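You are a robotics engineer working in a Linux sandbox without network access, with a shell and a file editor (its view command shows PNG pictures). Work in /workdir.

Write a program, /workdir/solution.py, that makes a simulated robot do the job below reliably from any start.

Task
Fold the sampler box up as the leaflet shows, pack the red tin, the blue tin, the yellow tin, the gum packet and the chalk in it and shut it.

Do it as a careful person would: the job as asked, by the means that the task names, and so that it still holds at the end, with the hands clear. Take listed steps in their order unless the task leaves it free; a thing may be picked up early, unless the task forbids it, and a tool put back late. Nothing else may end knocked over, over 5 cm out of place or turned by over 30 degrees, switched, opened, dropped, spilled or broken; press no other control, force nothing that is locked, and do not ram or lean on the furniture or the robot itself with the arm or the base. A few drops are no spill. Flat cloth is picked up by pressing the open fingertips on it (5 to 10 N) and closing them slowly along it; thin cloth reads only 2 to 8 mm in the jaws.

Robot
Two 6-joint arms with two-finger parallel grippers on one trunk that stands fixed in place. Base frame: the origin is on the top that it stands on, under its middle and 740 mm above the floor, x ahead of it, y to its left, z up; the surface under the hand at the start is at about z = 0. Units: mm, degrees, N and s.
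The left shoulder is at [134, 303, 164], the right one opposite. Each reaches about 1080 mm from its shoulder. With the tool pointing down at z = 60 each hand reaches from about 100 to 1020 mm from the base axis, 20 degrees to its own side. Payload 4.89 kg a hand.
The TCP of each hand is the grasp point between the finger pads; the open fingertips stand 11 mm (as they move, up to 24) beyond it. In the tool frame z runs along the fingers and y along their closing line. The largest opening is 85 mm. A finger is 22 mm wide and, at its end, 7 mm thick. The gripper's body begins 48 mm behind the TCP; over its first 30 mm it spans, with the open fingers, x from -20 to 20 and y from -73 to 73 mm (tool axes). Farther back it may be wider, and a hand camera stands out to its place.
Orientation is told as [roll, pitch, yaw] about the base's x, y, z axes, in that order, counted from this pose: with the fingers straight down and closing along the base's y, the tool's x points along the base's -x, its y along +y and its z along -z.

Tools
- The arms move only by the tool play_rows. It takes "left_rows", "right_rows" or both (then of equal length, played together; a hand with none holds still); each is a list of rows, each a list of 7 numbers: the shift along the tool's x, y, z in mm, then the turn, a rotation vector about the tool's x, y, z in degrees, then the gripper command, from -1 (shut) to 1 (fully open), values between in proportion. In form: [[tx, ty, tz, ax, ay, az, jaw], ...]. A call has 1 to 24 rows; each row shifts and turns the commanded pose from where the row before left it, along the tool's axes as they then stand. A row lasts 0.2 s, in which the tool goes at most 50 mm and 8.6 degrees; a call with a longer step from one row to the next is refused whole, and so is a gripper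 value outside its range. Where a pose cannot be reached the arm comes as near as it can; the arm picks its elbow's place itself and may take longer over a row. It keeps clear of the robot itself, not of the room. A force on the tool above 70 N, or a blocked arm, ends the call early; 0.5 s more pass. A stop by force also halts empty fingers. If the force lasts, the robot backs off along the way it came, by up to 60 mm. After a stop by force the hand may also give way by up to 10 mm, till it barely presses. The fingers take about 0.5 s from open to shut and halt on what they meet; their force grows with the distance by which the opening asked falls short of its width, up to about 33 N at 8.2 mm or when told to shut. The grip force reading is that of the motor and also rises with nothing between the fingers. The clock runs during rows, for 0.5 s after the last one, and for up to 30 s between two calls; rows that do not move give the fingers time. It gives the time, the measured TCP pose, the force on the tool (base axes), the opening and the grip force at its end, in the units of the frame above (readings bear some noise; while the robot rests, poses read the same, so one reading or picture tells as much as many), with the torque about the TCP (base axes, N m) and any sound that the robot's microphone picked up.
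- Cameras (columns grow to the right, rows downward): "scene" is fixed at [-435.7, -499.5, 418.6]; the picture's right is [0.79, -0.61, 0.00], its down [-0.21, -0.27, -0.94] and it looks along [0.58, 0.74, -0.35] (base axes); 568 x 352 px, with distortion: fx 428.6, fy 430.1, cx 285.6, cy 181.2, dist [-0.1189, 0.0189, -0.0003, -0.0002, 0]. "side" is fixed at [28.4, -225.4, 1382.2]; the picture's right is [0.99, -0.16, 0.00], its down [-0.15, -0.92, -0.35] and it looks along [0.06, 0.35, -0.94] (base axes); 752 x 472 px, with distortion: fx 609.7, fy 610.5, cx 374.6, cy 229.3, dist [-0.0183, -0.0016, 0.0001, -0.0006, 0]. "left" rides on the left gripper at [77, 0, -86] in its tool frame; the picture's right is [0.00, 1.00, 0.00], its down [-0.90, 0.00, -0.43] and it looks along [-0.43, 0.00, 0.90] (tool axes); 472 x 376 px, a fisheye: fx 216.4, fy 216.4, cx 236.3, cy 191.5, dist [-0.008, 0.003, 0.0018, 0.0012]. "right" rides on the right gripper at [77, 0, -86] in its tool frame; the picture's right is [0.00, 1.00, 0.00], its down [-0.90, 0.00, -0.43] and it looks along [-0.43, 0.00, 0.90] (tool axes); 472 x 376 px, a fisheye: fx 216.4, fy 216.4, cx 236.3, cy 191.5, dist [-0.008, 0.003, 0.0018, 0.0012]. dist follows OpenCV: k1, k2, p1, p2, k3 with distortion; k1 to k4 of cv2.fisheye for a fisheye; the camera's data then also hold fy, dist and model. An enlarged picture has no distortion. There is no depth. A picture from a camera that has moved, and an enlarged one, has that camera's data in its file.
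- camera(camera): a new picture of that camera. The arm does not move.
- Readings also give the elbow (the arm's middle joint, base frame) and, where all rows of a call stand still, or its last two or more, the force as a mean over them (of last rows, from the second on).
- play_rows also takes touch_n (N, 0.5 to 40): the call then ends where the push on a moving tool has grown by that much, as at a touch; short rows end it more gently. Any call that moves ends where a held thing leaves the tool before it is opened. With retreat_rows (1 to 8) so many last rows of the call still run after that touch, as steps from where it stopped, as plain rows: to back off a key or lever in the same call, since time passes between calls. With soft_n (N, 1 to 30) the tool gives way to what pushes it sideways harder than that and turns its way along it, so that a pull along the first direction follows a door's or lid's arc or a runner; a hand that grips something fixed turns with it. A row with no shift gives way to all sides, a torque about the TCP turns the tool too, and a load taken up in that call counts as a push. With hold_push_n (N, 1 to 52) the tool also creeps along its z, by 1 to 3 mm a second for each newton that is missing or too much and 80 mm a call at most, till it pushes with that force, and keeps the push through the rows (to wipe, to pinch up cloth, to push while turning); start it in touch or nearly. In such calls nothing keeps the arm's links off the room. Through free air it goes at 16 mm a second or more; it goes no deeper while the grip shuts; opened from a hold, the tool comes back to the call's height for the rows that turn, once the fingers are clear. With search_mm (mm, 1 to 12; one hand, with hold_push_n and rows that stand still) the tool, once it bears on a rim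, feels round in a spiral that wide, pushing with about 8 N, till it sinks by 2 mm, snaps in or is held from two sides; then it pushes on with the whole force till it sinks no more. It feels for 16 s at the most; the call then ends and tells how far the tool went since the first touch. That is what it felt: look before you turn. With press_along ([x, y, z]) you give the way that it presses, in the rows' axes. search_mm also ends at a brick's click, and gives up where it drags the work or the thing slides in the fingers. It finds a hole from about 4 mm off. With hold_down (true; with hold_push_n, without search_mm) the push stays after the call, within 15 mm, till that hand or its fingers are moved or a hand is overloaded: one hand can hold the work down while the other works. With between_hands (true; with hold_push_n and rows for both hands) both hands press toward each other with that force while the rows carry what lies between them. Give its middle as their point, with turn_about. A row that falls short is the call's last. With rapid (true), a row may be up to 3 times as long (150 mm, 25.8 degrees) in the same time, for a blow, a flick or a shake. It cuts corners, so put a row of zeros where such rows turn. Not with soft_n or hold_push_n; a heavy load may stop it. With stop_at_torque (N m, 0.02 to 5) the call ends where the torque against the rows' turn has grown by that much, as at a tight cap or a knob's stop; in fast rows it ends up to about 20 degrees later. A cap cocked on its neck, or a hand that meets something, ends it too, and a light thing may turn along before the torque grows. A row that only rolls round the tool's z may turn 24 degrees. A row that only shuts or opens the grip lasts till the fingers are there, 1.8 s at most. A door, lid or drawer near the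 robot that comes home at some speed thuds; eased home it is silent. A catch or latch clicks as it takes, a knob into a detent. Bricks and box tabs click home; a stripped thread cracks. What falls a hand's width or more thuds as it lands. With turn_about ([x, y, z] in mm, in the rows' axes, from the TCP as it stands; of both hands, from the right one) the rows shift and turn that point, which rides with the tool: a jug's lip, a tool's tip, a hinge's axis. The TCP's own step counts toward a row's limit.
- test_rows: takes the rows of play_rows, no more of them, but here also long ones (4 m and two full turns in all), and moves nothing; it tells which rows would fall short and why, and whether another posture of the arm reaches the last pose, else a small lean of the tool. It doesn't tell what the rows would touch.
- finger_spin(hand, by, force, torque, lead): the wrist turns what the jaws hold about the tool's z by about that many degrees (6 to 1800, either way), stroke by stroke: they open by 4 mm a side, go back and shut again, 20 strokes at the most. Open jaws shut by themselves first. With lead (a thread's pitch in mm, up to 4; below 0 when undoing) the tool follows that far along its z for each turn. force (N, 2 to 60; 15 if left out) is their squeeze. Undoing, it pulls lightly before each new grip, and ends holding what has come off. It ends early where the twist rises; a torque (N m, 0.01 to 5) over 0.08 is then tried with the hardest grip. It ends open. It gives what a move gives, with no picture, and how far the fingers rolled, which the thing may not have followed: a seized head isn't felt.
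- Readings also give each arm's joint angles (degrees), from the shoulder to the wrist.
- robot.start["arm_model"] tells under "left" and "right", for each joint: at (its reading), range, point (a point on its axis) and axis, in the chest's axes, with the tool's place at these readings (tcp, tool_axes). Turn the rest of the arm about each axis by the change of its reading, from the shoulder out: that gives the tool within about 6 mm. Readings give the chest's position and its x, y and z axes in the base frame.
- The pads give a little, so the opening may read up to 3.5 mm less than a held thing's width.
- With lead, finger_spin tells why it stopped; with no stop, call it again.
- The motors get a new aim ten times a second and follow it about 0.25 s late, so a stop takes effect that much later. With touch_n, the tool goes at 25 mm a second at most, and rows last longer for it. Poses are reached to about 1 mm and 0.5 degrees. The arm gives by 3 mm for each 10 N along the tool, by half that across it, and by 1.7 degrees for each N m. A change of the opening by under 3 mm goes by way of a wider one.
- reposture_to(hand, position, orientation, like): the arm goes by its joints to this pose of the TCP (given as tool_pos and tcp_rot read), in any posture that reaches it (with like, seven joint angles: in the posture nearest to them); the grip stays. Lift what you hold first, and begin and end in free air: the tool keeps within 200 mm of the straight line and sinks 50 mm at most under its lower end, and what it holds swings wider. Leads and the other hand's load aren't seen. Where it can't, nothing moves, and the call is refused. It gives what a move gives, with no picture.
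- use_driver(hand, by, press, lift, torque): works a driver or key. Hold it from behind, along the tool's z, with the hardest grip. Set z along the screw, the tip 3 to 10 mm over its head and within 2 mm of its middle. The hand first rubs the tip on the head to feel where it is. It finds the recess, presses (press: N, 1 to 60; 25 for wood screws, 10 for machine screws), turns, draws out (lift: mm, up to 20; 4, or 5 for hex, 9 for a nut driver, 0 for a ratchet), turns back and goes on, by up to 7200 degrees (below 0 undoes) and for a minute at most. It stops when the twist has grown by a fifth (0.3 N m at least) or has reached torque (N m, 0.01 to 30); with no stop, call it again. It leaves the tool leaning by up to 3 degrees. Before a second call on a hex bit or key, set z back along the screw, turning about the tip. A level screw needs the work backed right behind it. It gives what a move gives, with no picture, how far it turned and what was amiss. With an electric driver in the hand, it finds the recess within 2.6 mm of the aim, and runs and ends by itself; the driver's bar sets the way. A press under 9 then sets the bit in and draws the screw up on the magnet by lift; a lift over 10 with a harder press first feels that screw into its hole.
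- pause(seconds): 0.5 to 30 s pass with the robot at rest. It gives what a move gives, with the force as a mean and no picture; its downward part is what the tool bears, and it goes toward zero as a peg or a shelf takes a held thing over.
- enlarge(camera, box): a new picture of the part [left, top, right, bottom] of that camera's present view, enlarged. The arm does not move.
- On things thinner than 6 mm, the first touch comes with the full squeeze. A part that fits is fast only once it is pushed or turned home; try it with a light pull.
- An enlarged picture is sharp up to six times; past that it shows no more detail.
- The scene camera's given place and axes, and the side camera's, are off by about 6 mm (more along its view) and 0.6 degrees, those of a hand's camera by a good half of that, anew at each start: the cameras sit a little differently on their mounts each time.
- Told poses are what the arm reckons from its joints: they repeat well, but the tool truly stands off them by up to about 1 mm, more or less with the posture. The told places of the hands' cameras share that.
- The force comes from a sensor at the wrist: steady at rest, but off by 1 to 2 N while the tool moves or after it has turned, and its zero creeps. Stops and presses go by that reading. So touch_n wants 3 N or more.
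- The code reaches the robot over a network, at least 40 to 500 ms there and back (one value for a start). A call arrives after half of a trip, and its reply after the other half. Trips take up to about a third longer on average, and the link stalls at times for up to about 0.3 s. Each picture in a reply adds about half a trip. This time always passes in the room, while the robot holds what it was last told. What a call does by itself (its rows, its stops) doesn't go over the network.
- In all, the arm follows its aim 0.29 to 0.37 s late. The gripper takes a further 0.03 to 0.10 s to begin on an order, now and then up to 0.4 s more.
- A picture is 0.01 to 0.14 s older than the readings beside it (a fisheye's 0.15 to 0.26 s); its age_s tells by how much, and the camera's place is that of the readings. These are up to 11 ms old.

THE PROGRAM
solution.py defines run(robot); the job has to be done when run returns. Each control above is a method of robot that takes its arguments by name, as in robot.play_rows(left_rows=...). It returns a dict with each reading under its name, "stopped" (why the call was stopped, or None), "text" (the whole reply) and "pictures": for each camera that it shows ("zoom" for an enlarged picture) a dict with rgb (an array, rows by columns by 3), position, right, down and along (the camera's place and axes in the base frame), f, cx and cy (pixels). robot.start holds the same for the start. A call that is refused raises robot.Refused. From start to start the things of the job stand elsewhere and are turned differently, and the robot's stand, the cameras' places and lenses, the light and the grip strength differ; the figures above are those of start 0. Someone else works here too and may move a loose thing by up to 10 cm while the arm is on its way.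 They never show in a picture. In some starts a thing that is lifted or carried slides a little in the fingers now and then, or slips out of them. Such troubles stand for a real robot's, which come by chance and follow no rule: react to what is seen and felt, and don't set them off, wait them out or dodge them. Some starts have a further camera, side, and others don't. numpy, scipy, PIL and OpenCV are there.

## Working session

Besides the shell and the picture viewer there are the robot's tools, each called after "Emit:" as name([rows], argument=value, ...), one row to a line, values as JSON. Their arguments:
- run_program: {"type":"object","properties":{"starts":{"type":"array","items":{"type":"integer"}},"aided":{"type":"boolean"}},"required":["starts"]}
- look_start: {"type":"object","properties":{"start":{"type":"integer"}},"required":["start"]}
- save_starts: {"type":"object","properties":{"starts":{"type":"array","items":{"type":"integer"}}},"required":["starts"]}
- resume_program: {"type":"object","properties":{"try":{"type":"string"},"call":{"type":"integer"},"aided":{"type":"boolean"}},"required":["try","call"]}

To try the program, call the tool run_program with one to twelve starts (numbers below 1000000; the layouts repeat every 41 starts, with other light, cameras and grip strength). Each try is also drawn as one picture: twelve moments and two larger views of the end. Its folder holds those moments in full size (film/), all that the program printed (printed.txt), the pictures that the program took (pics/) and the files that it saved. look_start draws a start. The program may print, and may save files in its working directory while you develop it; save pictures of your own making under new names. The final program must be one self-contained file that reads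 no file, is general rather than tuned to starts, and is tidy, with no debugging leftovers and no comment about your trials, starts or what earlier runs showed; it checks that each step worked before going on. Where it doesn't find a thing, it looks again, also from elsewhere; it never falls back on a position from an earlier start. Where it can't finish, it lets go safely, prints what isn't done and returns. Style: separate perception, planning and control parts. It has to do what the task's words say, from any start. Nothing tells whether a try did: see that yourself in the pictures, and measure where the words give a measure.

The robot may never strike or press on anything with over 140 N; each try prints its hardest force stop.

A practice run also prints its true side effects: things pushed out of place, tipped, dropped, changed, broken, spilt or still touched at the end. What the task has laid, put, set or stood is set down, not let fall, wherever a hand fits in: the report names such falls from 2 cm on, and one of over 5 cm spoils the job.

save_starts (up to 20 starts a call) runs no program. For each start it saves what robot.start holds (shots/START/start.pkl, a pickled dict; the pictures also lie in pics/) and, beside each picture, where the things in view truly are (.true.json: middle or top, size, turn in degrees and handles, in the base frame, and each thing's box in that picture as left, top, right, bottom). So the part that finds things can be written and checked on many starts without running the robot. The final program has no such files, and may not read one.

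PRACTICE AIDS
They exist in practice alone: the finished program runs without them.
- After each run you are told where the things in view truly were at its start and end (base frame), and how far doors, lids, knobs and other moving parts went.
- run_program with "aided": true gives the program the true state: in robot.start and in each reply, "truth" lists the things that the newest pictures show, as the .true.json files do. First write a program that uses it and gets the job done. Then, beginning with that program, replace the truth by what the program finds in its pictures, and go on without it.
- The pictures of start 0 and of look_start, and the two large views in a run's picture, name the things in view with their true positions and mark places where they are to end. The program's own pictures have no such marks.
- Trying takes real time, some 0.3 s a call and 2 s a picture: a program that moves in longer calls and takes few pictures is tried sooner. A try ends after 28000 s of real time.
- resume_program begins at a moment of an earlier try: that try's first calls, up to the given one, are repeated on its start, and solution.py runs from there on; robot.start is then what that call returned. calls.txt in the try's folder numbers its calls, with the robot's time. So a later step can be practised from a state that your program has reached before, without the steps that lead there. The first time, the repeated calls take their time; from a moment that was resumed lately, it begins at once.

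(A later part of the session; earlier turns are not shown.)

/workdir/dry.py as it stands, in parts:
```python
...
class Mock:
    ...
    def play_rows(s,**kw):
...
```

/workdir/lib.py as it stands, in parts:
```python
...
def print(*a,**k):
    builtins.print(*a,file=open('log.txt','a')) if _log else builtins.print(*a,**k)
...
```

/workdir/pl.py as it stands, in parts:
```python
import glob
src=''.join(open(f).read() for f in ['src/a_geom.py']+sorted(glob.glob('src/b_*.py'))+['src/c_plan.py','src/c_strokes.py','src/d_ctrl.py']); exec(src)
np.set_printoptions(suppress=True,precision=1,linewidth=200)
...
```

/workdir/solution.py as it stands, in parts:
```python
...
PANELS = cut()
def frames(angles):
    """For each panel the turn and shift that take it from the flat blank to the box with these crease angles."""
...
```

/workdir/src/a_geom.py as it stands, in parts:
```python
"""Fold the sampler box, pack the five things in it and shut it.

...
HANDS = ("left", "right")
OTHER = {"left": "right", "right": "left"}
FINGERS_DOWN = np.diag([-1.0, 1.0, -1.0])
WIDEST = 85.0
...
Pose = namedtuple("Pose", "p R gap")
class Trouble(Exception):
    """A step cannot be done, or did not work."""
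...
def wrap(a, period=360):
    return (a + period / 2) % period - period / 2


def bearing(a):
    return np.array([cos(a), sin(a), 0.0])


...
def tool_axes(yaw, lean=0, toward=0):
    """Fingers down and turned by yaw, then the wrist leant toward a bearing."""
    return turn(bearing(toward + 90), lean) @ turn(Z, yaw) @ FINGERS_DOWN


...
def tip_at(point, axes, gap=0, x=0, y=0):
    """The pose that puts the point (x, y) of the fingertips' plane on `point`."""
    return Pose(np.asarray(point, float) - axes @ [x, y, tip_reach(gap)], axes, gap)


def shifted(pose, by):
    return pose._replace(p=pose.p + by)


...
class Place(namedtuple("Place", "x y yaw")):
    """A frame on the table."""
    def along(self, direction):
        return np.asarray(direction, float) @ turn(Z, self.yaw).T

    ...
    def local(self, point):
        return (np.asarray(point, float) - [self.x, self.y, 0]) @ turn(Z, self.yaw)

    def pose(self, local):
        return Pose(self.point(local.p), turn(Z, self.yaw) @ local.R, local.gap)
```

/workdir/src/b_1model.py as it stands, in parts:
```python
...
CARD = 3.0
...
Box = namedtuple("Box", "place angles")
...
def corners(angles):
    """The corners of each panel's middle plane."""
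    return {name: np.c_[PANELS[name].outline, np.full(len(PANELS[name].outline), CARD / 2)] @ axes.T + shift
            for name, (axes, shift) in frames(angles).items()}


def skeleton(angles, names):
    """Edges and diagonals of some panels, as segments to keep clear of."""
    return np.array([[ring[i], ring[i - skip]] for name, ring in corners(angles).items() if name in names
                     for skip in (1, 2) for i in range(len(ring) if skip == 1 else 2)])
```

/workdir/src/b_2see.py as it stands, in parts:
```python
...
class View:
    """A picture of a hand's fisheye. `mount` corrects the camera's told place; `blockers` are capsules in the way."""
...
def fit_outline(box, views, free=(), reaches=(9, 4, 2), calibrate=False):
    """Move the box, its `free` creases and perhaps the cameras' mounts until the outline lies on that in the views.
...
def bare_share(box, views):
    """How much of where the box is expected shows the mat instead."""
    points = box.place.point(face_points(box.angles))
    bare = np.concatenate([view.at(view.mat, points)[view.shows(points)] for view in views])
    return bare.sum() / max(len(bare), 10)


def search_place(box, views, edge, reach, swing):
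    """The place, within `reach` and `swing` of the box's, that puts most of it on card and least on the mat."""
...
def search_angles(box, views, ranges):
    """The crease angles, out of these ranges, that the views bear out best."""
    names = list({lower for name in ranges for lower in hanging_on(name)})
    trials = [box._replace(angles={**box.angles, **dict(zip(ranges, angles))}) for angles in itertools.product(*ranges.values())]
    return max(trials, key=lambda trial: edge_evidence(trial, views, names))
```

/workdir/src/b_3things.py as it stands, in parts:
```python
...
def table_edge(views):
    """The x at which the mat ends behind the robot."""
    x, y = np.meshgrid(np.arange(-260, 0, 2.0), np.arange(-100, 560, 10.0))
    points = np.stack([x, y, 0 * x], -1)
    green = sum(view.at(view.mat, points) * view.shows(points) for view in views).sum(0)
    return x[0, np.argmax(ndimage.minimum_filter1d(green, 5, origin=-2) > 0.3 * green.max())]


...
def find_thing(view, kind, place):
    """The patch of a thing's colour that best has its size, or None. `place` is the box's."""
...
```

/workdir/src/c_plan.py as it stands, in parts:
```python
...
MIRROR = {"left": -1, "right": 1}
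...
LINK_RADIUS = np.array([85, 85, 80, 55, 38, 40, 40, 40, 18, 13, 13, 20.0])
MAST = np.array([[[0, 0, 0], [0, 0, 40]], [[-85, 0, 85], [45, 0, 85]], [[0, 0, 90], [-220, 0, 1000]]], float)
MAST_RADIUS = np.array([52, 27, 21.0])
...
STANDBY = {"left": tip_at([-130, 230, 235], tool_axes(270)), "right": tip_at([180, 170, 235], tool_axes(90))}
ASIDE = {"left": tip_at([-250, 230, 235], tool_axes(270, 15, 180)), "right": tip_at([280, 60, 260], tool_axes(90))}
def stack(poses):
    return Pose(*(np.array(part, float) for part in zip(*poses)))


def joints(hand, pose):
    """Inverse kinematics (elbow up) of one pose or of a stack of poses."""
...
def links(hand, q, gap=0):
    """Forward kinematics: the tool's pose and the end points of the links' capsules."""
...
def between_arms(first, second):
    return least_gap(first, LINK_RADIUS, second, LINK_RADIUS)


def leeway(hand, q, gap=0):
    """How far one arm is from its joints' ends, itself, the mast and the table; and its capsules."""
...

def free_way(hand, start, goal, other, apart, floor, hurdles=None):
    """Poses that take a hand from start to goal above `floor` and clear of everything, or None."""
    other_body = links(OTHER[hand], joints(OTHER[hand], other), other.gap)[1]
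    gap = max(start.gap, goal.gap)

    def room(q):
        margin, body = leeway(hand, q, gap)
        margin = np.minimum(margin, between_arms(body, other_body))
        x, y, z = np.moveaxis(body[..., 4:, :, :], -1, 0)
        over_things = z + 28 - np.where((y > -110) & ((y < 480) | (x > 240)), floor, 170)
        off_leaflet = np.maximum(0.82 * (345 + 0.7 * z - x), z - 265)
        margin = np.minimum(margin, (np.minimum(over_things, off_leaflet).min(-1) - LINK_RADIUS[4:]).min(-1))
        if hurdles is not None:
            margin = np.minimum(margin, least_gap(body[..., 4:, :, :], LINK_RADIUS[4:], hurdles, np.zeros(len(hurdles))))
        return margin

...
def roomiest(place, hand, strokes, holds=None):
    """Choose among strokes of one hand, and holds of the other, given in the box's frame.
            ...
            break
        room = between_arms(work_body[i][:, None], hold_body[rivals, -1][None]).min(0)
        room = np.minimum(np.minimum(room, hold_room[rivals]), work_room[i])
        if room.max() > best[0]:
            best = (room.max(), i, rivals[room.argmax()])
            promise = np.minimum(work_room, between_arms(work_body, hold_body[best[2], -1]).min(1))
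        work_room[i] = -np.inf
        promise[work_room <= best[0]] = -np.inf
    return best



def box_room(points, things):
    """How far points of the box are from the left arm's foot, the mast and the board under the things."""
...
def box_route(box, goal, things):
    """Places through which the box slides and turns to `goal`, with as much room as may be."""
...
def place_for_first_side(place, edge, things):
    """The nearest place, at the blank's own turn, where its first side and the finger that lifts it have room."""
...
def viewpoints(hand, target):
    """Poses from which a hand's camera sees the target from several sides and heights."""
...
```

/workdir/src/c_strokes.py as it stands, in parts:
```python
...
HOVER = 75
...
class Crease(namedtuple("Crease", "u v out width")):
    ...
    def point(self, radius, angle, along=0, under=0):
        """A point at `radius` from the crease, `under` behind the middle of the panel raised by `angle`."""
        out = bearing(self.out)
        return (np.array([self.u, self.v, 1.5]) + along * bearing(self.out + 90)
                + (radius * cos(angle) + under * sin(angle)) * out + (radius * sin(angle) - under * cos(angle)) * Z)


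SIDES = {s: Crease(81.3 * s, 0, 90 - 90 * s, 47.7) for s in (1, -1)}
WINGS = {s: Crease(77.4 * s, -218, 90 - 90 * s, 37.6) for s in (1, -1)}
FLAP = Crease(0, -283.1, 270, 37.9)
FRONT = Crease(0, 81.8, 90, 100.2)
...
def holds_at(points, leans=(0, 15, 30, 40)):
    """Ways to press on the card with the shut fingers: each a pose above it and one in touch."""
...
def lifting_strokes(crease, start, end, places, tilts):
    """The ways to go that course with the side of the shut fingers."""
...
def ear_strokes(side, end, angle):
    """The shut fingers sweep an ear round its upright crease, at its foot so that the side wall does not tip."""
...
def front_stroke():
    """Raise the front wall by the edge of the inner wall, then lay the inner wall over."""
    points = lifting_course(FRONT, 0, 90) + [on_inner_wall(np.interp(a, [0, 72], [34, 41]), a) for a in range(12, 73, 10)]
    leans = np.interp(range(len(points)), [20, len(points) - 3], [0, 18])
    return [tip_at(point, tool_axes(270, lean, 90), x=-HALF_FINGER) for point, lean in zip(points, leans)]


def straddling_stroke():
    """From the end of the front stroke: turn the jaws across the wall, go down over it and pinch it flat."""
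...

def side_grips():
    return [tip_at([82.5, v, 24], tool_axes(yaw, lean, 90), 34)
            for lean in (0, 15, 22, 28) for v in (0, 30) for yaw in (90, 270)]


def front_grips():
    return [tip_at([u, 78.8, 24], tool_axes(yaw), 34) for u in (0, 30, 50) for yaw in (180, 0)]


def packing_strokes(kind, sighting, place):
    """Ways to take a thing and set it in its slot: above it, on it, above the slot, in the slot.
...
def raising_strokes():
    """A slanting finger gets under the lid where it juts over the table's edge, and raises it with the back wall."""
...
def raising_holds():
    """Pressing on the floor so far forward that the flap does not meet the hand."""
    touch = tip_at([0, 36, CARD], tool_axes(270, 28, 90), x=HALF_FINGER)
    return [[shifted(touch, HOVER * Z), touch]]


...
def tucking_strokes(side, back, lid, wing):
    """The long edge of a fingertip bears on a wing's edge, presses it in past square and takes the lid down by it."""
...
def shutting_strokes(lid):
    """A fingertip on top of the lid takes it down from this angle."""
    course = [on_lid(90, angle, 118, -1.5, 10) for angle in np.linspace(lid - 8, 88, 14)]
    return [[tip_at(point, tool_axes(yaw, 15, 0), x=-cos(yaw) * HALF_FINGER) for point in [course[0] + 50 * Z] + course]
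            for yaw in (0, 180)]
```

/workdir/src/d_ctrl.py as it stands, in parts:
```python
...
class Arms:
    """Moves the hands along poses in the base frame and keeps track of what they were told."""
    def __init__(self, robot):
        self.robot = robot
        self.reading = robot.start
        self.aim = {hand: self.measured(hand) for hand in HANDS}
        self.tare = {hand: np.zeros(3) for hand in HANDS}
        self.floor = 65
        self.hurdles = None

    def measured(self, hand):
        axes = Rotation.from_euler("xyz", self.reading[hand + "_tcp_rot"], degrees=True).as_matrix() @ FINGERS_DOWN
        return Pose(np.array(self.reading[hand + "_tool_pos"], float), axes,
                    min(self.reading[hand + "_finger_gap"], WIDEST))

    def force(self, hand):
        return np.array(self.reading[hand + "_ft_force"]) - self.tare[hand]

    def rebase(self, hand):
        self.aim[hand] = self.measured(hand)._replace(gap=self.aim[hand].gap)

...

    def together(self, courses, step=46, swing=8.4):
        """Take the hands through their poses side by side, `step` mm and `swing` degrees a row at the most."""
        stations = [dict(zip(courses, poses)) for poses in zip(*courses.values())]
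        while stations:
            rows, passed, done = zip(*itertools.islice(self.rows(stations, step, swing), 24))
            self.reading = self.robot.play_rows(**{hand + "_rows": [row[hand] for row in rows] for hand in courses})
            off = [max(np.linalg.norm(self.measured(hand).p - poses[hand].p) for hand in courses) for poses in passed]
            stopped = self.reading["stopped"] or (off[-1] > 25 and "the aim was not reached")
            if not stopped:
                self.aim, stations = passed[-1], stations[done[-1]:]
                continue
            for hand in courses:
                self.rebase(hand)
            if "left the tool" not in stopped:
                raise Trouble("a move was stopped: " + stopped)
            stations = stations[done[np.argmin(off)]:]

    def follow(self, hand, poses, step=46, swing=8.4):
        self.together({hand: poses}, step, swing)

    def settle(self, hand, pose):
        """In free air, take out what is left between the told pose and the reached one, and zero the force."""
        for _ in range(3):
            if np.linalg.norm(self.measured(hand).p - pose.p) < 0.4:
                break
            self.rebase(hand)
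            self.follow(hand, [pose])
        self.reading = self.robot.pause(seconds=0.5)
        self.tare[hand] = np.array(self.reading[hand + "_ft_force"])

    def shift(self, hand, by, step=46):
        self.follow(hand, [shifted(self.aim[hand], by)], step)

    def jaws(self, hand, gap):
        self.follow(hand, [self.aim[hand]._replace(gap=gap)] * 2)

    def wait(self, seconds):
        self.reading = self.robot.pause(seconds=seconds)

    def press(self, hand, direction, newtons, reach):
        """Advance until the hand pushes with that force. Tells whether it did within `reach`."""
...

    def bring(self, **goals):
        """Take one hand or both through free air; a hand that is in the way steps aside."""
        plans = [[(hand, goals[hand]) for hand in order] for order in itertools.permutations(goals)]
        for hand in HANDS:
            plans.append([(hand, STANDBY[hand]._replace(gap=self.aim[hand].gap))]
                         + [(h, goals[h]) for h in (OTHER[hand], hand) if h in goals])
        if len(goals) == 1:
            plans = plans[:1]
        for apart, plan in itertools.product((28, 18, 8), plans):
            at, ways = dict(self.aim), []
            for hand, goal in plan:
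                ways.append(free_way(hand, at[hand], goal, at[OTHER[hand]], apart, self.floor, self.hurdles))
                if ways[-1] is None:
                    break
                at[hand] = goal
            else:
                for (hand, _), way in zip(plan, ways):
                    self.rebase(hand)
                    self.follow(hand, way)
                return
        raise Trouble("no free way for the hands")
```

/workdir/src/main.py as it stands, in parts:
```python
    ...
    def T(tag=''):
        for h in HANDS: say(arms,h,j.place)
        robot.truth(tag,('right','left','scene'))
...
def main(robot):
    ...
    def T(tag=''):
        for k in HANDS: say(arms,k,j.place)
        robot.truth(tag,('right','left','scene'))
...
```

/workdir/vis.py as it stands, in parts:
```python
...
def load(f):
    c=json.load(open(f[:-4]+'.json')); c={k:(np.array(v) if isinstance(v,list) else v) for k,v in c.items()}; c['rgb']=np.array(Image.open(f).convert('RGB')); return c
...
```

```bash
cd /workdir && python3 - <<'E'
import re
p='src/d_ctrl.py'; s=open(p).read()
s=s.replace('''        self.floor = 65
        self.hurdles = None
''','''        self.hurdles = None
        self.sounds = ""

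    def call(self, control, **arguments):
        try:
            self.reading = getattr(self.robot, control)(**arguments)
        except self.robot.Refused as refusal:
            raise Trouble(f"{control} was refused: {refusal}")
        self.sounds += str(self.reading.get("heard") or "")
        return self.reading
''')
s=s.replace('''    def together(self, courses, step=46, swing=8.4):
        """Take the hands through their poses side by side, `step` mm and `swing` degrees a row at the most."""
''','''    def together(self, courses, step=46, swing=8.4, guard=None):
        """Take the hands through their poses side by side, `step` mm and `swing` degrees a row at the most.

        With `guard` the move is given up where the push grows by that much.
        """
''')
s=s.replace('''            self.reading = self.robot.play_rows(**{hand + "_rows": [row[hand] for row in rows] for hand in courses})
''','''            self.call("play_rows", **{hand + "_rows": [row[hand] for row in rows] for hand in courses},
                      **({"touch_n": guard} if guard else {}))
''')
s=s.replace('''    def follow(self, hand, poses, step=46, swing=8.4):
        self.together({hand: poses}, step, swing)
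''','''    def follow(self, hand, poses, step=46, swing=8.4, guard=None):
        self.together({hand: poses}, step, swing, guard)
''')
s=s.replace("        self.reading = self.robot.pause(seconds=0.5)\n","        self.wait(0.5)\n")
s=s.replace("        self.reading = self.robot.pause(seconds=seconds)\n",'        self.call("pause", seconds=seconds)\n')
i=s.index("    def bring(")
s=s[:i]+'''    def bring(self, **goals):
        """Take the hands through free air to their goals; a hand that is in the way steps aside first."""
        plans = [[(hand, goals[hand]) for hand in order] for order in itertools.permutations(goals)]
        for refuge, hand in itertools.product((STANDBY, ASIDE), HANDS):
            plans.append([(hand, refuge[hand]._replace(gap=self.aim[hand].gap))]
                         + [(h, goals[h]) for h in (OTHER[hand], hand) if h in goals])
        for apart, plan in itertools.product((28, 18, 8), plans):
            at, ways = dict(self.aim), []
            for hand, goal in plan:
                ways.append(free_way(hand, at[hand], goal, at[OTHER[hand]], apart, self.hurdles))
                if ways[-1] is None:
                    break
                at[hand] = goal
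            else:
                for (hand, _), way in zip(plan, ways):
                    self.rebase(hand)
                    self.follow(hand, way)
                return
        raise Trouble("there is no free way for the hands")


class Eyes:
    """Takes pictures with the hands' cameras and keeps what is known of their mounts."""

    def __init__(self, arms):
        self.arms = arms
        self.mounts = {hand: np.zeros(6) for hand in HANDS}

    def look(self, hands=HANDS):
        self.arms.wait(0.5)
        poses = {hand: self.arms.measured(hand) for hand in HANDS}
        bodies = {hand: links(hand, joints(hand, pose), pose.gap)[1] for hand, pose in poses.items()}
        return [View(hand, self.arms.call("camera", camera=hand)["pictures"][hand], self.mounts[hand],
                     (np.vstack([bodies[hand][:-1], bodies[OTHER[hand]], MAST]),
                      np.r_[LINK_RADIUS[:-1], LINK_RADIUS, MAST_RADIUS])) for hand in hands]


'''
open(p,'w').write(s)
p='src/c_plan.py'; s=open(p).read()
s=s.replace("def free_way(hand, start, goal, other, apart, floor, hurdles=None):\n    \"\"\"Poses that take a hand from start to goal above `floor` and clear of everything, or None.\"\"\"","def free_way(hand, start, goal, other, apart, hurdles=None):\n    \"\"\"Poses that take a hand from start to goal clear of everything, or None.\"\"\"")
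s=s.replace("(x > 240)), floor, 170)","(x > 240)), 65, 170)")
s=s.replace("    return best\n\n\n\n","    return best\n\n\n")
open(p,'w').write(s)
p='src/c_strokes.py'; s=open(p).read()
s=s.replace("[20, len(points) - 3]","[21, len(points) - 3]")
s=s.replace('''def side_grips():''','''def dragging_touches():
    return [tip_at([u, 0, CARD], tool_axes(yaw), WIDEST) for u in (40, 70, 100, 115) for yaw in (180, 0)]


def side_grips():''')
open(p,'w').write(s)
p='src/a_geom.py'; s=open(p).read()
s=s.replace('''    def pose(self, local):''','''    def offset(self, other):
        """About how far the base's rim lies from where it does in another place."""
        return np.hypot(self.x - other.x, self.y - other.y) + 1.4 * abs(wrap(self.yaw - other.yaw))

    def pose(self, local):''')
open(p,'w').write(s)
p='src/b_2see.py'; s=open(p).read()
s+='''def relocate(box, views, edge, ranges):
    """Bring what is believed of the box up to date. `ranges` holds trial angles for the creases in doubt."""
    if bare_share(box, views) > 0.15:
        box = search_place(box, views, edge, 130, 32)
    box = fit_outline(box, views, reaches=(14, 7, 3))[0]
    if ranges:
        box = search_angles(box, views, ranges)
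    box, marks = fit_outline(box, views, box.angles, reaches=(4, 2))
    if marks < 25:
        raise Trouble("the box is not to be seen")
    return box


'''
open(p,'w').write(s)
E
cat > src/e_job.py <<'E'
# ----------------------------------------------------------------------------
# The job
# ----------------------------------------------------------------------------

TRIES = 4
# Card springs back: for each kind of crease, how far it is bent, where it then rests, and the rests that will do.
Fold = namedtuple("Fold", "bent rest least most")
FOLDS = {"side": Fold(148, 82, 72, 100), "ear": Fold(152, 86, 70, 115), "wing": Fold(105, 52, 44, 100),
         "flap": Fold(171, 97, 93, 115)}
ROLLED = {"front": 89.5, "top": 91, "inner": 88.5, ("side", 1): 89, ("side", -1): 89, ("ear", 1, 1): 90, ("ear", -1, 1): 90}
RAISED = {"back": 46, "lid": 17}
TUCKED = {"back": 90, "lid": 58, ("wing", 1): 88, ("wing", -1): 88, ("ear", 1, -1): 90, ("ear", -1, -1): 90}
SHUT = {"lid": 89, "flap": 93}
CLOSING_PLACE = Place(105, 205, -8)


class Job:
    """The steps of the leaflet. Each is looked at once it is done, and tried again if it has not worked."""

    def __init__(self, robot):
        self.arms = Arms(robot)
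        self.eyes = Eyes(self.arms)
        self.box = self.edge = None
        self.things = {}
        self.busy = []

    # Looking

    def believe(self, place=None, angles=()):
        self.box = Box(place or self.box.place, {**self.box.angles, **dict(angles)})
        tall = [name for name, ring in corners(self.box.angles).items() if ring[:, 2].max() > 60]
        self.arms.hurdles = self.box.place.point(skeleton(self.box.angles, tall)) if tall else None

    def survey(self, ranges=()):
        self.let_go()
        self.arms.bring(**STANDBY)
        self.believe(*relocate(self.box, self.eyes.look(), self.edge, dict(ranges)))

    def glance(self):
        """Just before the hands go down: the box must still be where it was."""
        if bare_share(self.box, self.eyes.look()) > 0.1:
            raise Trouble("the box has been moved")

    def find_blank(self):
        """Find the blank, and use its known outline to measure how the cameras sit on the hands."""
        self.arms.bring(**STANDBY)
        views = self.eyes.look()
        self.edge = table_edge(views)
        between_hands = (STANDBY["left"].p + STANDBY["right"].p) / 2
        box = search_place(Box(Place(*between_hands[:2], 0), {}), views, self.edge, 200, 60)
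        box = fit_outline(box, views, reaches=(18, 10))[0]
        for hand in HANDS:
            for pose in viewpoints(hand, box.place.point([0, 0, 0])):
                self.arms.bring(**{**ASIDE, hand: pose})
                views += self.eyes.look([hand])
        self.box, marks = fit_outline(box, views, reaches=(12, 6, 3, 2), calibrate=True)
        if marks < 200:
            raise Trouble("the blank is not to be seen")
        self.eyes.mounts = {view.hand: view.mount for view in views}

    def look_for(self, names):
        """Look from one place after another, first where they were last seen, until these things are found."""
        missing = list(names)
        known = [self.things[name].foot for name in names if name in self.things]
        for pose in lookouts(known, self.box.place):
            self.arms.bring(right=pose)
            view, = self.eyes.look(["right"])
            for name in list(missing):
                sighting = find_thing(view, THINGS[name], self.box.place)
                if sighting:
                    self.things[name] = sighting
                    missing.remove(name)
            if not missing:
                return
        raise Trouble("not found: " + ", ".join(missing))

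    def feet(self):
        """Where the things stand that are not packed."""
        return [sighting.foot for sighting in self.things.values()]

    # What the steps share

    def until(self, done, act, check):
        """Act and check until a thing is done."""
        for _ in range(TRIES):
            if done():
                return
            try:
                act()
            except Trouble as trouble:
                print("Trying again:", trouble)
            check()
        if not done():
            raise Trouble("it has not worked in several tries")

    def let_go(self):
        """Take the hands off the box and up, the last one to touch it first."""
        while self.busy:
            hand, gap = self.busy.pop()
            if gap:
                self.arms.jaws(hand, gap)
            self.arms.shift(hand, 12 * Z, 4)
            self.arms.shift(hand, max(HOVER + 25 - self.arms.aim[hand].p[2], 15) * Z, 20)

    def set_to_work(self, hand, strokes, holds, newtons):
        """Hold the box down with the other hand and bring this one to the start of a stroke, which is given."""
        arms, place, holder = self.arms, self.box.place, OTHER[hand]
        _, i, j = roomiest(place, hand, strokes, holds)
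        stroke, (above, touch) = ([place.pose(pose) for pose in poses] for poses in (strokes[i], holds[j]))
        arms.bring(**{holder: above, hand: stroke[0]})
        self.glance()
        self.busy += [(holder, 0), (hand, 0)]
        arms.approach(holder, shifted(touch, 6 * Z))
        if not arms.press(holder, -Z, newtons, 30):
            raise Trouble("the holding hand met nothing")
        return stroke

    # Moving the box

    def move_box(self, goal, slack=9):
        self.until(lambda: self.box.place.offset(goal) < slack, lambda: self.carry(goal), self.survey)

    def carry(self, goal):
        """Slide the box by a wall that stands."""
        arms = self.arms
        route = [self.box.place] + box_route(self.box, goal, self.feet())
        ways = [[shifted(route[0].pose(grip), 55 * Z)] + [place.pose(grip) for place in route]
                for grip in (front_grips() if self.box.angles.get("inner", 0) > 80 else side_grips())]
        way = ways[roomiest(Place(0, 0, 0), "right", ways)[1]]
        arms.bring(left=ASIDE["left"], right=way[0])
        self.glance()
        self.busy.append(("right", way[0].gap))
        arms.approach("right", way[1])
        arms.jaws("right", 0)
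        if not 1 < arms.measured("right").gap < 13:
            raise Trouble("the wall is not in the jaws")
        arms.follow("right", [pose._replace(gap=0) for pose in way[2:]], 12, 4)
        self.believe(goal)

    def drag(self, goal):
        """Slide the flat blank under two fingertips."""
        arms, place = self.arms, self.box.place
        by = 1.2 * np.array([goal.x - place.x, goal.y - place.y, 0])
        ways = [[shifted(touch, HOVER * Z), shifted(touch, 6 * Z), shifted(touch, by)]
                for touch in map(place.pose, dragging_touches())]
        above, near, _ = ways[roomiest(Place(0, 0, 0), "right", ways)[1]]
        arms.bring(right=above)
        self.glance()
        self.busy.append(("right", 0))
        arms.approach("right", near)
        arms.press("right", -Z, 14, 20)
        arms.shift("right", by, 8)
        self.believe(goal)

    # Folding

    def fold(self, name, act):
        fold = FOLDS[name if name in FOLDS else name[0]]

        def bend():
            act(fold.bent)
            self.believe(angles={name: fold.rest})

        self.until(lambda: fold.least <= self.box.angles.get(name, 0) <= fold.most, bend,
                   lambda: self.survey({name: range(0, 121, 4)}))

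    def lift_panel(self, hand, crease, stroke, flat):
        """Go a lifting stroke. A flat panel's edge is first felt for, and the stroke shifted to it."""
        arms, out = self.arms, self.box.place.along(bearing(crease.out))
        arms.approach(hand, shifted(stroke[1], 7 * Z))
        arms.follow(hand, [stroke[1], shifted(stroke[2], 6 * out)], 4)
        if flat:
            if not arms.press(hand, -out, 11, 12):
                raise Trouble("the panel's edge was not felt")
            miss = (arms.aim[hand].p - stroke[2].p) @ out
            stroke = [shifted(pose, miss * out) for pose in stroke]
        arms.follow(hand, stroke[2:], 5, guard=35)
        return stroke

    def fold_over(self, hand, name, crease, bent, places, tilts, points):
        """Bend a panel over a crease that lies on the table, and keep it there till it takes a set."""
        start = max(self.box.angles.get(name, 0), 0)
        strokes = lifting_strokes(crease, start * (start > 6), bent, places, tilts)
        stroke = self.lift_panel(hand, crease, self.set_to_work(hand, strokes, holds_at(points), 35), start <= 6)
        self.arms.wait(5)
        self.arms.follow(hand, stroke[:len(stroke) // 2:-2], 12)
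        self.arms.shift(hand, 8 * self.box.place.along(bearing(crease.out)))

    def fold_side(self, side, bent):
        if side > 0:
            def goal():
                return place_for_first_side(self.box.place, self.edge, self.feet())
            self.until(lambda: self.box.place.offset(goal()) < 9, lambda: self.drag(goal()), self.survey)
        else:
            self.move_box(Place(max(10, self.edge + 70), 180, -8))
        points = [(side * u, v) for u in (10, -15) for v in (0, -55, 55)]
        self.fold_over("right" if side > 0 else "left", ("side", side), SIDES[side], bent, (0, -45, 45), (0,), points)

    def turn_front_out(self):
        self.move_box(Place(max(10, self.edge + 98), 188, -96))

    def fold_ear(self, side, end, bent):
        self.turn_front_out()
        hand = "right" if end > 0 else "left"
        stroke = self.set_to_work(hand, ear_strokes(side, end, bent), holds_at([(-15 * side, -15 * end)], (0, 15, 30)), 20)
        self.arms.approach(hand, stroke[1])
        self.arms.follow(hand, stroke[2:], 10)
        self.arms.wait(5)
        self.arms.follow(hand, stroke[:9:-1], 14)

    def fold_sides_and_ears(self):
        for side in (1, -1):
            self.fold(("side", side), lambda bent: self.fold_side(side, bent))
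        for side, end in ((1, 1), (-1, 1), (-1, -1), (1, -1)):
            self.fold(("ear", side, end), lambda bent: self.fold_ear(side, end, bent))

    def roll_front(self):
        """Raise the front wall, roll the inner wall over the ears, and press till its tabs click home."""
        arms = self.arms
        self.turn_front_out()
        place, arms.sounds = self.box.place, ""
        holds = holds_at([(0, -10), (0, -30), (30, -20)], (15, 22, 30))
        self.lift_panel("right", FRONT, self.set_to_work("right", [front_stroke()], holds, 35), True)
        self.busy = [("left", 0)]
        self.let_go()
        self.busy = [("right", 40)]
        arms.bring(left=STANDBY["left"])
        arms.follow("right", [place.pose(pose) for pose in straddling_stroke()], 4, guard=35)
        self.let_go()
        self.believe(angles=ROLLED)
        self.busy = [("right", 0)]
        arms.jaws("right", 0)
        arms.approach("right", place.pose(tip_at([0, 76, 62], tool_axes(180))))
        arms.press("right", -Z, 30, 26)

    def lock_front(self):
        self.until(lambda: "click" in self.arms.sounds and self.box.angles.get("inner", 0) > 80, self.roll_front, self.survey)

    def turn_lid_out(self):
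        self.move_box(Place(self.edge + 203, 205, -92))

    def fold_wing(self, side, bent):
        self.turn_lid_out()
        points = [(side * u, -175) for u in (10, -20)]
        self.fold_over("left", ("wing", side), WINGS[side], bent, (0, -25, 25), (0, -20, 20, -35, 35), points)

    def fold_flap(self, bent):
        self.turn_lid_out()
        self.fold_over("left", "flap", FLAP, bent, (0,), (0,), [(0, -180)])

    def raise_lid(self):
        self.turn_lid_out()
        stroke = self.set_to_work("left", raising_strokes(), raising_holds(), 20)
        self.arms.follow("left", stroke[1:3], 25)
        self.arms.follow("left", stroke[3:], 10)
        self.arms.wait(15)
        self.arms.follow("left", stroke[:10:-1], 20)
        self.arms.shift("left", self.box.place.along([0, -40, 40]))
        self.believe(angles=RAISED)

    def survey_lid(self):
        self.survey({"back": range(34, 59, 4), "lid": range(5, 30, 4)})

    def crease_lid(self):
        for side in (1, -1):
            self.fold(("wing", side), lambda bent: self.fold_wing(side, bent))
        self.fold("flap", self.fold_flap)
        self.until(lambda: self.box.angles.get("back", 0) > 33, self.raise_lid, self.survey_lid)

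    # Packing

    def put_in(self, name):
        arms, kind = self.arms, THINGS[name]
        for _ in range(TRIES):
            sighting = self.things[name]
            strokes = packing_strokes(kind, sighting, self.box.place)
            above, take, over, put = strokes[roomiest(Place(0, 0, 0), "right", strokes)[1]]
            arms.bring(left=ASIDE["left"], right=above._replace(gap=kind.width + 20))
            self.things[name] = find_thing(*self.eyes.look(["right"]), kind, self.box.place) or sighting
            if self.things[name] is sighting:
                raise Trouble(f"the {name} is no longer there")
            if np.linalg.norm(self.things[name].foot - sighting.foot) < 2.5:
                break
        self.busy.append(("right", kind.width + 8))
        arms.approach("right", take._replace(gap=kind.width + 20))
        arms.jaws("right", 0)
        for poses in ([above], [over, shifted(put, 45 * Z)], []):
            if abs(arms.measured("right").gap - kind.width) > 4:
                raise Trouble(f"the {name} is not in the jaws")
            arms.follow("right", [pose._replace(gap=0) for pose in poses], 25)
        arms.follow("right", [put._replace(gap=0)], 5, guard=6)
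        self.things[name] = Sighting(self.box.place.point([*kind.slot, CARD]), self.box.place.yaw)

    def pack(self, name):
        def packed():
            return np.linalg.norm(self.box.place.local(self.things[name].foot)[:2] - THINGS[name].slot) < 9

        def check():
            self.let_go()
            self.look_for([name])

        self.until(packed, lambda: self.put_in(name), check)
        del self.things[name]

    # Shutting

    def tuck(self):
        """Both hands press the wings in and take the lid down by them, till they are inside the side walls."""
        arms = self.arms
        self.move_box(CLOSING_PLACE)
        self.survey_lid()
        (place, angles), strokes = self.box, {}
        for hand, side in MIRROR.items():
            ways = tucking_strokes(side, angles["back"], angles["lid"], angles["wing", side])
            strokes[hand] = [place.pose(pose) for pose in ways[roomiest(place, hand, ways)[1]]]
        arms.bring(**{hand: shifted(stroke[0], 70 * Z) for hand, stroke in strokes.items()})
        self.glance()
        self.busy += [(hand, 0) for hand in HANDS]
        for hand, stroke in strokes.items():
            arms.approach(hand, stroke[0])
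        try:
            arms.together({hand: stroke[1:] for hand, stroke in strokes.items()}, 5, guard=20)
            self.believe(angles=TUCKED)
        finally:
            arms.together({hand: [shifted(arms.aim[hand], place.along([25 * side, 0, 5]))]
                           for hand, side in MIRROR.items()}, 8)

    def press_lid(self):
        arms, place = self.arms, self.box.place
        ways = shutting_strokes(self.box.angles["lid"])
        stroke = [place.pose(pose) for pose in ways[roomiest(place, "right", ways)[1]]]
        arms.bring(right=stroke[0])
        self.glance()
        self.busy.append(("right", 0))
        arms.approach("right", stroke[1])
        arms.follow("right", stroke[2:], 5, guard=12)
        arms.press("right", -Z, 14, 12)
        arms.wait(5)
        self.believe(angles=SHUT)

    def shut(self):
        self.until(lambda: self.box.angles["back"] > 80, self.tuck, lambda: self.survey({"lid": range(40, 91, 3)}))
        self.until(lambda: self.box.angles["lid"] > 86, self.press_lid, lambda: self.survey({"lid": range(50, 93, 2)}))

    def steps(self):
        return ([("find the blank", self.find_blank), ("find the things", lambda: self.look_for(THINGS)),
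                 ("fold up the sides and their ears", self.fold_sides_and_ears), ("lock the front wall", self.lock_front),
                 ("crease the lid", self.crease_lid)]
                + [("pack the " + name, lambda name=name: self.pack(name)) for name in THINGS]
                + [("shut the lid", self.shut)])


def run(robot):
    job = Job(robot)
    steps = job.steps()
    try:
        while steps:
            steps[0][1]()
            steps.pop(0)
        print("The box is folded, packed and shut.")
    except Trouble as trouble:
        print(f"Gave up: {trouble}. Not done:", "; ".join(what for what, _ in steps))
        try:
            job.let_go()
            job.arms.bring(**STANDBY)
        except Trouble as trouble:
            print("The hands could not be taken clear:", trouble)
E
python3 - <<'E'
p='/workdir/src/d_ctrl.py'; s=open(p).read()
s=s.replace('''    def settle(self, hand, pose):
        """In free air, take out what is left between the told pose and the reached one, and zero the force."""
        for _''','''    def approach(self, hand, pose):
        """Go warily to a pose just short of touch, take out what is left of the way, and zero the force there."""
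        self.follow(hand, [pose], 20, guard=12)
        for _''')
open(p,'w').write(s)
p='/workdir/src/c_plan.py'; s=open(p).read()
s+='''def lookouts(spots, place):
    """Poses of the right hand from which to look at some spots, then all over the table and into the box."""
    spots = list(spots) + [(300, y, 0) for y in (200, 400, 550, 30)] + [place.point([0, 0, 0]), (200, 350, 0), (200, 50, 0)]
    for spot in spots:
        poses = [tip_at(np.array([min(spot[0], 300), spot[1] - 30 - 4 * lean, 170]), tool_axes(90, lean, 270), WIDEST)
                 for lean in (0, 15, 30, 42)]
        yield poses[np.argmax(np.minimum(leeway("right", joints("right", stack(poses)), WIDEST)[0], 30))]


'''
open(p,'w').write(s)
E
python3 - <<'E'
exec(open('/workdir/pl.py').read())
for p in lookouts([],Place(100,205,-92)): print(p.p, p.R[:,2], leeway('right',joints('right',p),85)[0])
for foot,yaw,n in(((333,570,9),70,'red tin'),((316,402,9),66,'red tin'),((271,105,9),81,'chalk'),((350,250,9),-80,'chalk')):
    S=packing_strokes(THINGS[n],Sighting(np.array(foot,float),yaw),Place(103,205,-92)); r,i,_=roomiest(Place(0,0,0),'right',S); print(r,i,[(p.p,p.R[:,2],p.R[:,1]) for p in S[i][1::2]])
E
```

```text
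[300.  170.  180.3] [ 0.  0. -1.] 110.24577744563578
[300.  370.  180.3] [ 0.  0. -1.] 68.95804547170249
[300.  457.3 179.9] [ 0.   0.3 -1. ] 55.900478127800966
[300.    0.  180.3] [ 0.  0. -1.] 106.99209099466475
[100.  175.  180.3] [ 0.  0. -1.] 92.75794954666952
[200.  320.  180.3] [ 0.  0. -1.] 80.24988360751169
[200.   20.  180.3] [ 0.  0. -1.] 99.01822821498664
27.233282954386624 18 [(array([333. , 563.5,  37.5]), array([ 0. ,  0.5, -0.9]), array([-1.,  0., -0.])), (array([126.3, 241.7,  31.5]), array([ 0. ,  0.5, -0.9]), array([-1.,  0., -0.]))]
35.0 0 [(array([316. , 402. ,  34.9]), array([ 0.,  0., -1.]), array([-1.,  0.,  0.])), (array([126.5, 248.2,  28.9]), array([ 0.,  0., -1.]), array([-1.,  0.,  0.]))]
35.0 0 [(array([271. , 105. ,  35.7]), array([ 0.,  0., -1.]), array([-1. ,  0.2,  0. ])), (array([ 63.9, 175.3,  29.7]), array([ 0.,  0., -1.]), array([-1.,  0.,  0.]))]
35.0 0 [(array([350. , 250. ,  35.7]), array([ 0.,  0., -1.]), array([-1. , -0.2,  0. ])), (array([ 63.9, 175.3,  29.7]), array([ 0.,  0., -1.]), array([-1.,  0.,  0.]))]
```

```bash
cd /workdir && cat > src/dbg.py <<'E'


# ---- debugging harness
import builtins, time, pickle, traceback
np.set_printoptions(suppress=True,precision=1,linewidth=200)
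LOG=[]; REC=[]; G={}
def log(*a):
    if LOG: builtins.print(G['spy'].n,*a,file=open('log.txt','a'))
    else: builtins.print(G['spy'].n,*a)
def print(*a): log('PRINT',*a); builtins.print(*a)
KEY={'front wall':'front','wall top':'top','inner wall':'inner','back wall':'back','lid':'lid','lid flap':'flap'}
for w_,s_ in(('left',1),('right',-1)): KEY.update({w_+' side':('side',s_),w_+' lid wing':('wing',s_),w_+' front ear':('ear',s_,1),w_+' back ear':('ear',s_,-1)})
def short(k): return k if isinstance(k,str) else k[0][0]+''.join('+-'[i<0] for i in k[1:])
class Spy:
    def __init__(s,r): s.r=r; s.start=r.start; s.Refused=r.Refused; s.A={}; s.n=0; s.T={}; s.items=[]; s.place=None; s.note(r.start); s.box()
    def note(s,r):
        for t in r.get('truth') or []:
            n=t['name']
            if n=='sampler box': s.T['base']=t
            elif n[12:] in KEY: s.T[KEY[n[12:]]]=t; s.A[KEY[n[12:]]]=t['now']
            elif n in('tin','chalk','gum packet'): s.items.append(t)
    def box(s):
        if 'base' in s.T: t=s.T['base']; s.place=Place(*t['centre'][:2],wrap(t['yaw']-180)); s.tilt=t['tilt']
        if s.place is None: return None
        F=frames(s.A); K=[k for k in s.T if k!='base' and (isinstance(k,str) or k[0]=='side')]
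        L=[F[PANELS[k].parent][0]@[*PANELS[k].hinge,1.5]+F[PANELS[k].parent][1] for k in K]; W=[s.T[k]['pivot'] for k in K]
        if 'base' in s.T: L.append([0,0,1.5]); W.append(s.T['base']['centre'])
        if len(L)>1: s.place=Place(*optimize.least_squares(lambda x:np.r_[(Place(*x).point(L)-W)[:,:2].ravel(),(x[2]-s.place.yaw)*('base' in s.T)],s.place).x)
        return Box(s.place,{k:v for k,v in s.A.items() if abs(v)>2})
    def __getattr__(s,k):
        def f(**kw):
            r=getattr(s.r,k)(**kw); s.n+=1; s.last=r
            if k=='camera': s.note(r); r['pictures'][kw['camera']]['n']=s.n
            elif k=='play_rows':
                s.T={}; s.items=[]
                if r.get('stopped') or r.get('heard'): log('  !!',str(r.get('stopped'))[:150],r.get('heard'),[np.array(r[h+'_ft_force']) for h in HANDS if h+'_rows' in kw])
            return r
        return f
def record(tag,views,**kw):
    REC.append(dict(tag=tag,n=G['spy'].n,views=[(v.hand,v.picture.get('n'),v.mount,v.blockers) for v in views],**{k:(tuple(v[0]),v[1]) if isinstance(v,Box) else v for k,v in kw.items()}))
def diff(est,true):
    if est is None: return 'NONE'
    if true is None: return str(np.array(est.place))+' '+' '.join(f'{short(k)}={v:.0f}' for k,v in est.angles.items())
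    new={k:v for k,v in true.angles.items() if abs(v-G.setdefault('shown',{}).get(k,0))>2.5}; G['shown'].update(new)
    bad={k:est.angles.get(k,0)-true.angles.get(k,0) for k in PANELS}
    return f"{np.array(true.place)} "+' '.join(f'{short(k)}={v:.0f}' for k,v in new.items())+f" | err {np.array(est.place)-true.place} "+' '.join(f'{short(k)}:{v:.0f}' for k,v in bad.items() if abs(v)>3)
_relocate=relocate
def relocate(box,views,edge,ranges):
    true=G['spy'].box(); t=time.process_time(); j=G['job']
    record('survey',views,prior=box,edge=edge,ranges=ranges,true=true,things={k:tuple(v) for k,v in j.things.items()})
    if TRUTH: log('S',diff(box,true)); return true
    try: est=_relocate(box,views,edge,ranges)
    except Trouble: log('S LOST',diff(box,true)); raise
    log('S',diff(est,true),f'{time.process_time()-t:.0f}s'); return est
def hook(cls,name):
    def deco(f):
        old=getattr(cls,name); setattr(cls,name,lambda *a,**k:f(old,*a,**k))
    return deco
@hook(Eyes,'look')
def _(old,s,*a): G['views']=old(s,*a); return G['views']
@hook(Job,'__init__')
def _(old,s,robot):
    old(s,robot); G['job']=s
    if STATE:
        s.edge=STATE['edge']; s.box=Box(Place(*STATE['box'][0]),STATE['box'][1]); s.believe(); s.eyes.mounts={h:np.array(m) for h,m in STATE['mounts'].items()}
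        s.things={k:Sighting(np.array(v[0]),v[1]) for k,v in STATE['things'].items()}; robot.n=STATE['n']; robot.A=dict(s.box.angles); robot.place=s.box.place
        if s.box.angles.get('inner',0)>80: s.arms.sounds='click'
@hook(Job,'steps')
def _(old,s):
    def w(n,f): return n,lambda:(log('STEP',n,'t=%.0f'%s.arms.reading['clock']),f())
    return [w(*x) for x in old(s)[FIRST:LAST]]
@hook(Job,'glance')
def _(old,s):
    try: old(s)
    except Trouble:
        log('  GLANCE says moved',G['spy'].box() and round(G['spy'].place.offset(s.box.place)))
        if not TRUTH: raise
    finally: true=G['spy'].box(); record('glance',G['views'],prior=s.box,true=true)
    if TRUTH and true.place.offset(s.box.place)>8: raise Trouble('truth: moved')
@hook(Job,'find_blank')
def _(old,s):
    V=[]; look=s.eyes.look; s.eyes.look=lambda *a:(lambda v:(V.extend(v),v)[1])(look(*a))
    try: old(s)
    finally: del s.eyes.look; true=G['spy'].box(); record('blank',V,true=true)
    log('BLANK',diff(s.box,true),'edge',s.edge,*s.eyes.mounts.values())
    if TRUTH: s.box=true
_find=find_thing
def find_thing(view,kind,place):
    r=_find(view,kind,place); name=[k for k in THINGS if THINGS[k] is kind][0]; C=[t for t in G['spy'].items if t['name'] in name]
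    record('thing',[view],name=name,place=tuple(place),items=list(G['spy'].items),found=r and tuple(r))
    if r and C:
        t=min(C,key=lambda t:np.hypot(*(r.foot[:2]-t['centre'][:2]))); e=np.r_[r.foot[:2]-t['centre'][:2],r.foot[2]-t['foot_top_z'][0],wrap(r.yaw-t['yaw'],180)*('tin' not in name)]
        if np.abs(e).max()>3: log('  thing',name,r.foot,'err',e)
    return r
@hook(Arms,'press')
def _(old,s,hand,d,n,reach):
    p=s.aim[hand].p; r=old(s,hand,d,n,reach)
    if VERBOSE or not r: log('   press',hand[0],n,'went %.1f'%np.linalg.norm(s.aim[hand].p-p),'F',s.force(hand),r)
    return r
_roomiest=roomiest
def roomiest(*a):
    r=_roomiest(*a)
    if r[0]<18: log('   room',a[1],round(r[0]))
    return r
_run=run
def run(robot):
    LOG.append(1); G['spy']=spy=Spy(robot); t=time.time()
    try: _run(spy)
    except Exception: log(traceback.format_exc()[-900:])
    log('END t=%.0f real %.0f'%(G['job'].arms.reading['clock'],time.time()-t)); pickle.dump(REC,open('rec.pkl','wb'))
E
cat > mk.sh <<'E'
#!/bin/sh
# mk.sh [TRUTH=1] [FIRST=n] [LAST=n] [VERBOSE=1] [R=run:call]
cd /workdir/src; cat a_geom.py b_*.py c_plan.py c_strokes.py d_ctrl.py e_job.py > ../clean.py
python3 ../opts.py "$@" > main.py; cat ../clean.py dbg.py main.py > ../solution.py
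E
cat > opts.py <<'E'
import sys,pickle,glob,numpy as np
o=dict(TRUTH='0',FIRST='0',LAST='99',VERBOSE='0',STATE='None'); o.update(a.split('=') for a in sys.argv[1:])
def plain(x):
    if isinstance(x,dict): return {k:plain(v) for k,v in x.items()}
    if isinstance(x,(list,tuple,np.ndarray)): return [plain(v) for v in x]
    return x if isinstance(x,int) else round(float(x),3)
if 'R' in o:
    r,n=o.pop('R').split(':'); R=[x for x in pickle.load(open(glob.glob(f'/workdir/runs/{int(r):03d}_*')[0]+'/rec.pkl','rb')) if x['tag']=='survey' and x['n']<=int(n)][-1]
    o['STATE']=repr(plain(dict(n=int(n),edge=R['edge'],box=R['true'] or R['est'],mounts={v[0]:v[2] for v in R['views']},things=R['things'])))
for k,v in o.items(): print(k,'=',v)
E
cat > dry.py <<'E'
import sys,pickle,json,glob
exec(compile(open('solution.py').read(),'solution.py','exec'))
class Mock:
    class Refused(Exception): pass
    def __init__(s,n):
        s.start=pickle.load(open(f'shots/{n}/start.pkl','rb')); s.start['truth']=sum((json.load(open(f))['things'] for f in glob.glob(f'shots/{n}/pics/*.true.json')),[])
        s.d=dict(s.start); s.n=0; s.rows=0
    def play_rows(s,**kw):
        d=s.d; w=(99,); s.n+=1
        for i in range(len(kw.get('left_rows') or kw.get('right_rows'))):
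            C={}; s.rows+=1
            for h in HANDS:
                p=np.array(d[h+'_tool_pos']);R=Rotation.from_euler('xyz',d[h+'_tcp_rot'],degrees=True).as_matrix()@FINGERS_DOWN
                if h+'_rows' in kw:
                    r=kw[h+'_rows'][i]; assert np.linalg.norm(r[:3])<=50 and np.linalg.norm(r[3:6])<=8.6
                    p=p+R@r[:3]; R=R@Rotation.from_rotvec(r[3:6],degrees=True).as_matrix(); d[h+'_finger_gap']=(r[6]+1)*42.5
                    if d[h+'_finger_gap']<1 and h=='right': d[h+'_finger_gap']=G.get('w',0)
                d[h+'_tool_pos']=p; d[h+'_tcp_rot']=Rotation.from_matrix(R@FINGERS_DOWN).as_euler('xyz',degrees=True)
                m,C[h]=leeway(h,joints(h,Pose(p,R,0)),d[h+'_finger_gap']); w=min(w,(round(m),h))
            w=min(w,(round(between_arms(*C.values())),'both'))
        if w[0]<13: log('TIGHT',w,[f.name for f in traceback.extract_stack() if f.name in vars(Job) and f.name not in('until','fold')][-2:])
        d['text']='';d['stopped']=None; return dict(d)
    def __getattr__(s,k): return lambda **kw: dict(s.d)
def fb(s):
    s.box=G['spy'].box(); s.edge=-52 if n in(7,11,16,21,29,30) else -150 if n==37 else -100; s.arms.bring(**STANDBY)
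    for hand in HANDS:
        V=viewpoints(hand,s.box.place.point([0,0,0]))
        if len(V)<3: log('viewpoints',hand,len(V))
        for pose in V: s.arms.bring(**{**ASIDE,hand:pose})
def lf(s,names):
    if names is THINGS:
        I=list({tuple(t['centre']):t for t in m.start['truth'] if t['name'] in('tin','chalk','gum packet')}.values())
        for k in THINGS:
            t=([t for t in I if t['name'] in k] or [dict(centre=[310,250],yaw=90)])[0]; I=[x for x in I if x is not t]; s.things[k]=Sighting(np.array([*t['centre'][:2],9.]),t['yaw'])
        for p in lookouts([],s.box.place): s.arms.bring(right=p)
    else: s.arms.bring(right=next(lookouts([s.things[names[0]].foot],s.box.place)))
Job.find_blank=fb; Job.look_for=lf; Job.glance=lambda s:None; Eyes.look=lambda s,*a:[None]; relocate=lambda b,*a:b
find_thing=lambda v,kind,p:Sighting(*[G['job'].things[k] for k in THINGS if THINGS[k] is kind][0])
def pr(s,*a): s.sounds='click'; return True
Arms.press=pr
for nm,w in(('carry',lambda *a:5),('put_in',lambda k:THINGS[k].width),('let_go',lambda:0)):
    hook(Job,nm)(lambda old,s,*a,w=w:(G.update(w=w(*a)),old(s,*a)))
_log=log; log=lambda *a:None if a[0]=='STEP' or a[0]=='PRINT' else _log(*a)
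for n in map(int,sys.argv[1:]):
    m=Mock(n); G['spy']=Spy(m); t=time.time()
    if G['spy'].place is None: continue
    _run(G['spy']); builtins.print('== start',n,'calls',m.n,'rows',m.rows,'cpu %.0f'%(time.time()-t))
E
./mk.sh TRUTH=1 && python3 dry.py 0
```

```text
81    room right 11
83 TIGHT (7, 'both') ['move_box', 'carry']
85 TIGHT (7, 'both') ['move_box', 'carry']
86 TIGHT (7, 'both') ['move_box', 'carry']
88 TIGHT (11, 'right') ['survey', 'let_go']
89 TIGHT (12, 'right') ['survey', 'let_go']
241    room left 14
245 TIGHT (-23, 'left') ['crease_lid', 'raise_lid']
246 TIGHT (-14, 'left') ['crease_lid', 'raise_lid']
323 TIGHT (6, 'both') ['move_box', 'carry']
324 TIGHT (4, 'both') ['survey', 'let_go']
325 TIGHT (4, 'both') ['survey', 'let_go']
326 TIGHT (4, 'both') ['survey', 'let_go']
The box is folded, packed and shut.
== start 0 calls 313 rows 2240 cpu 17
```

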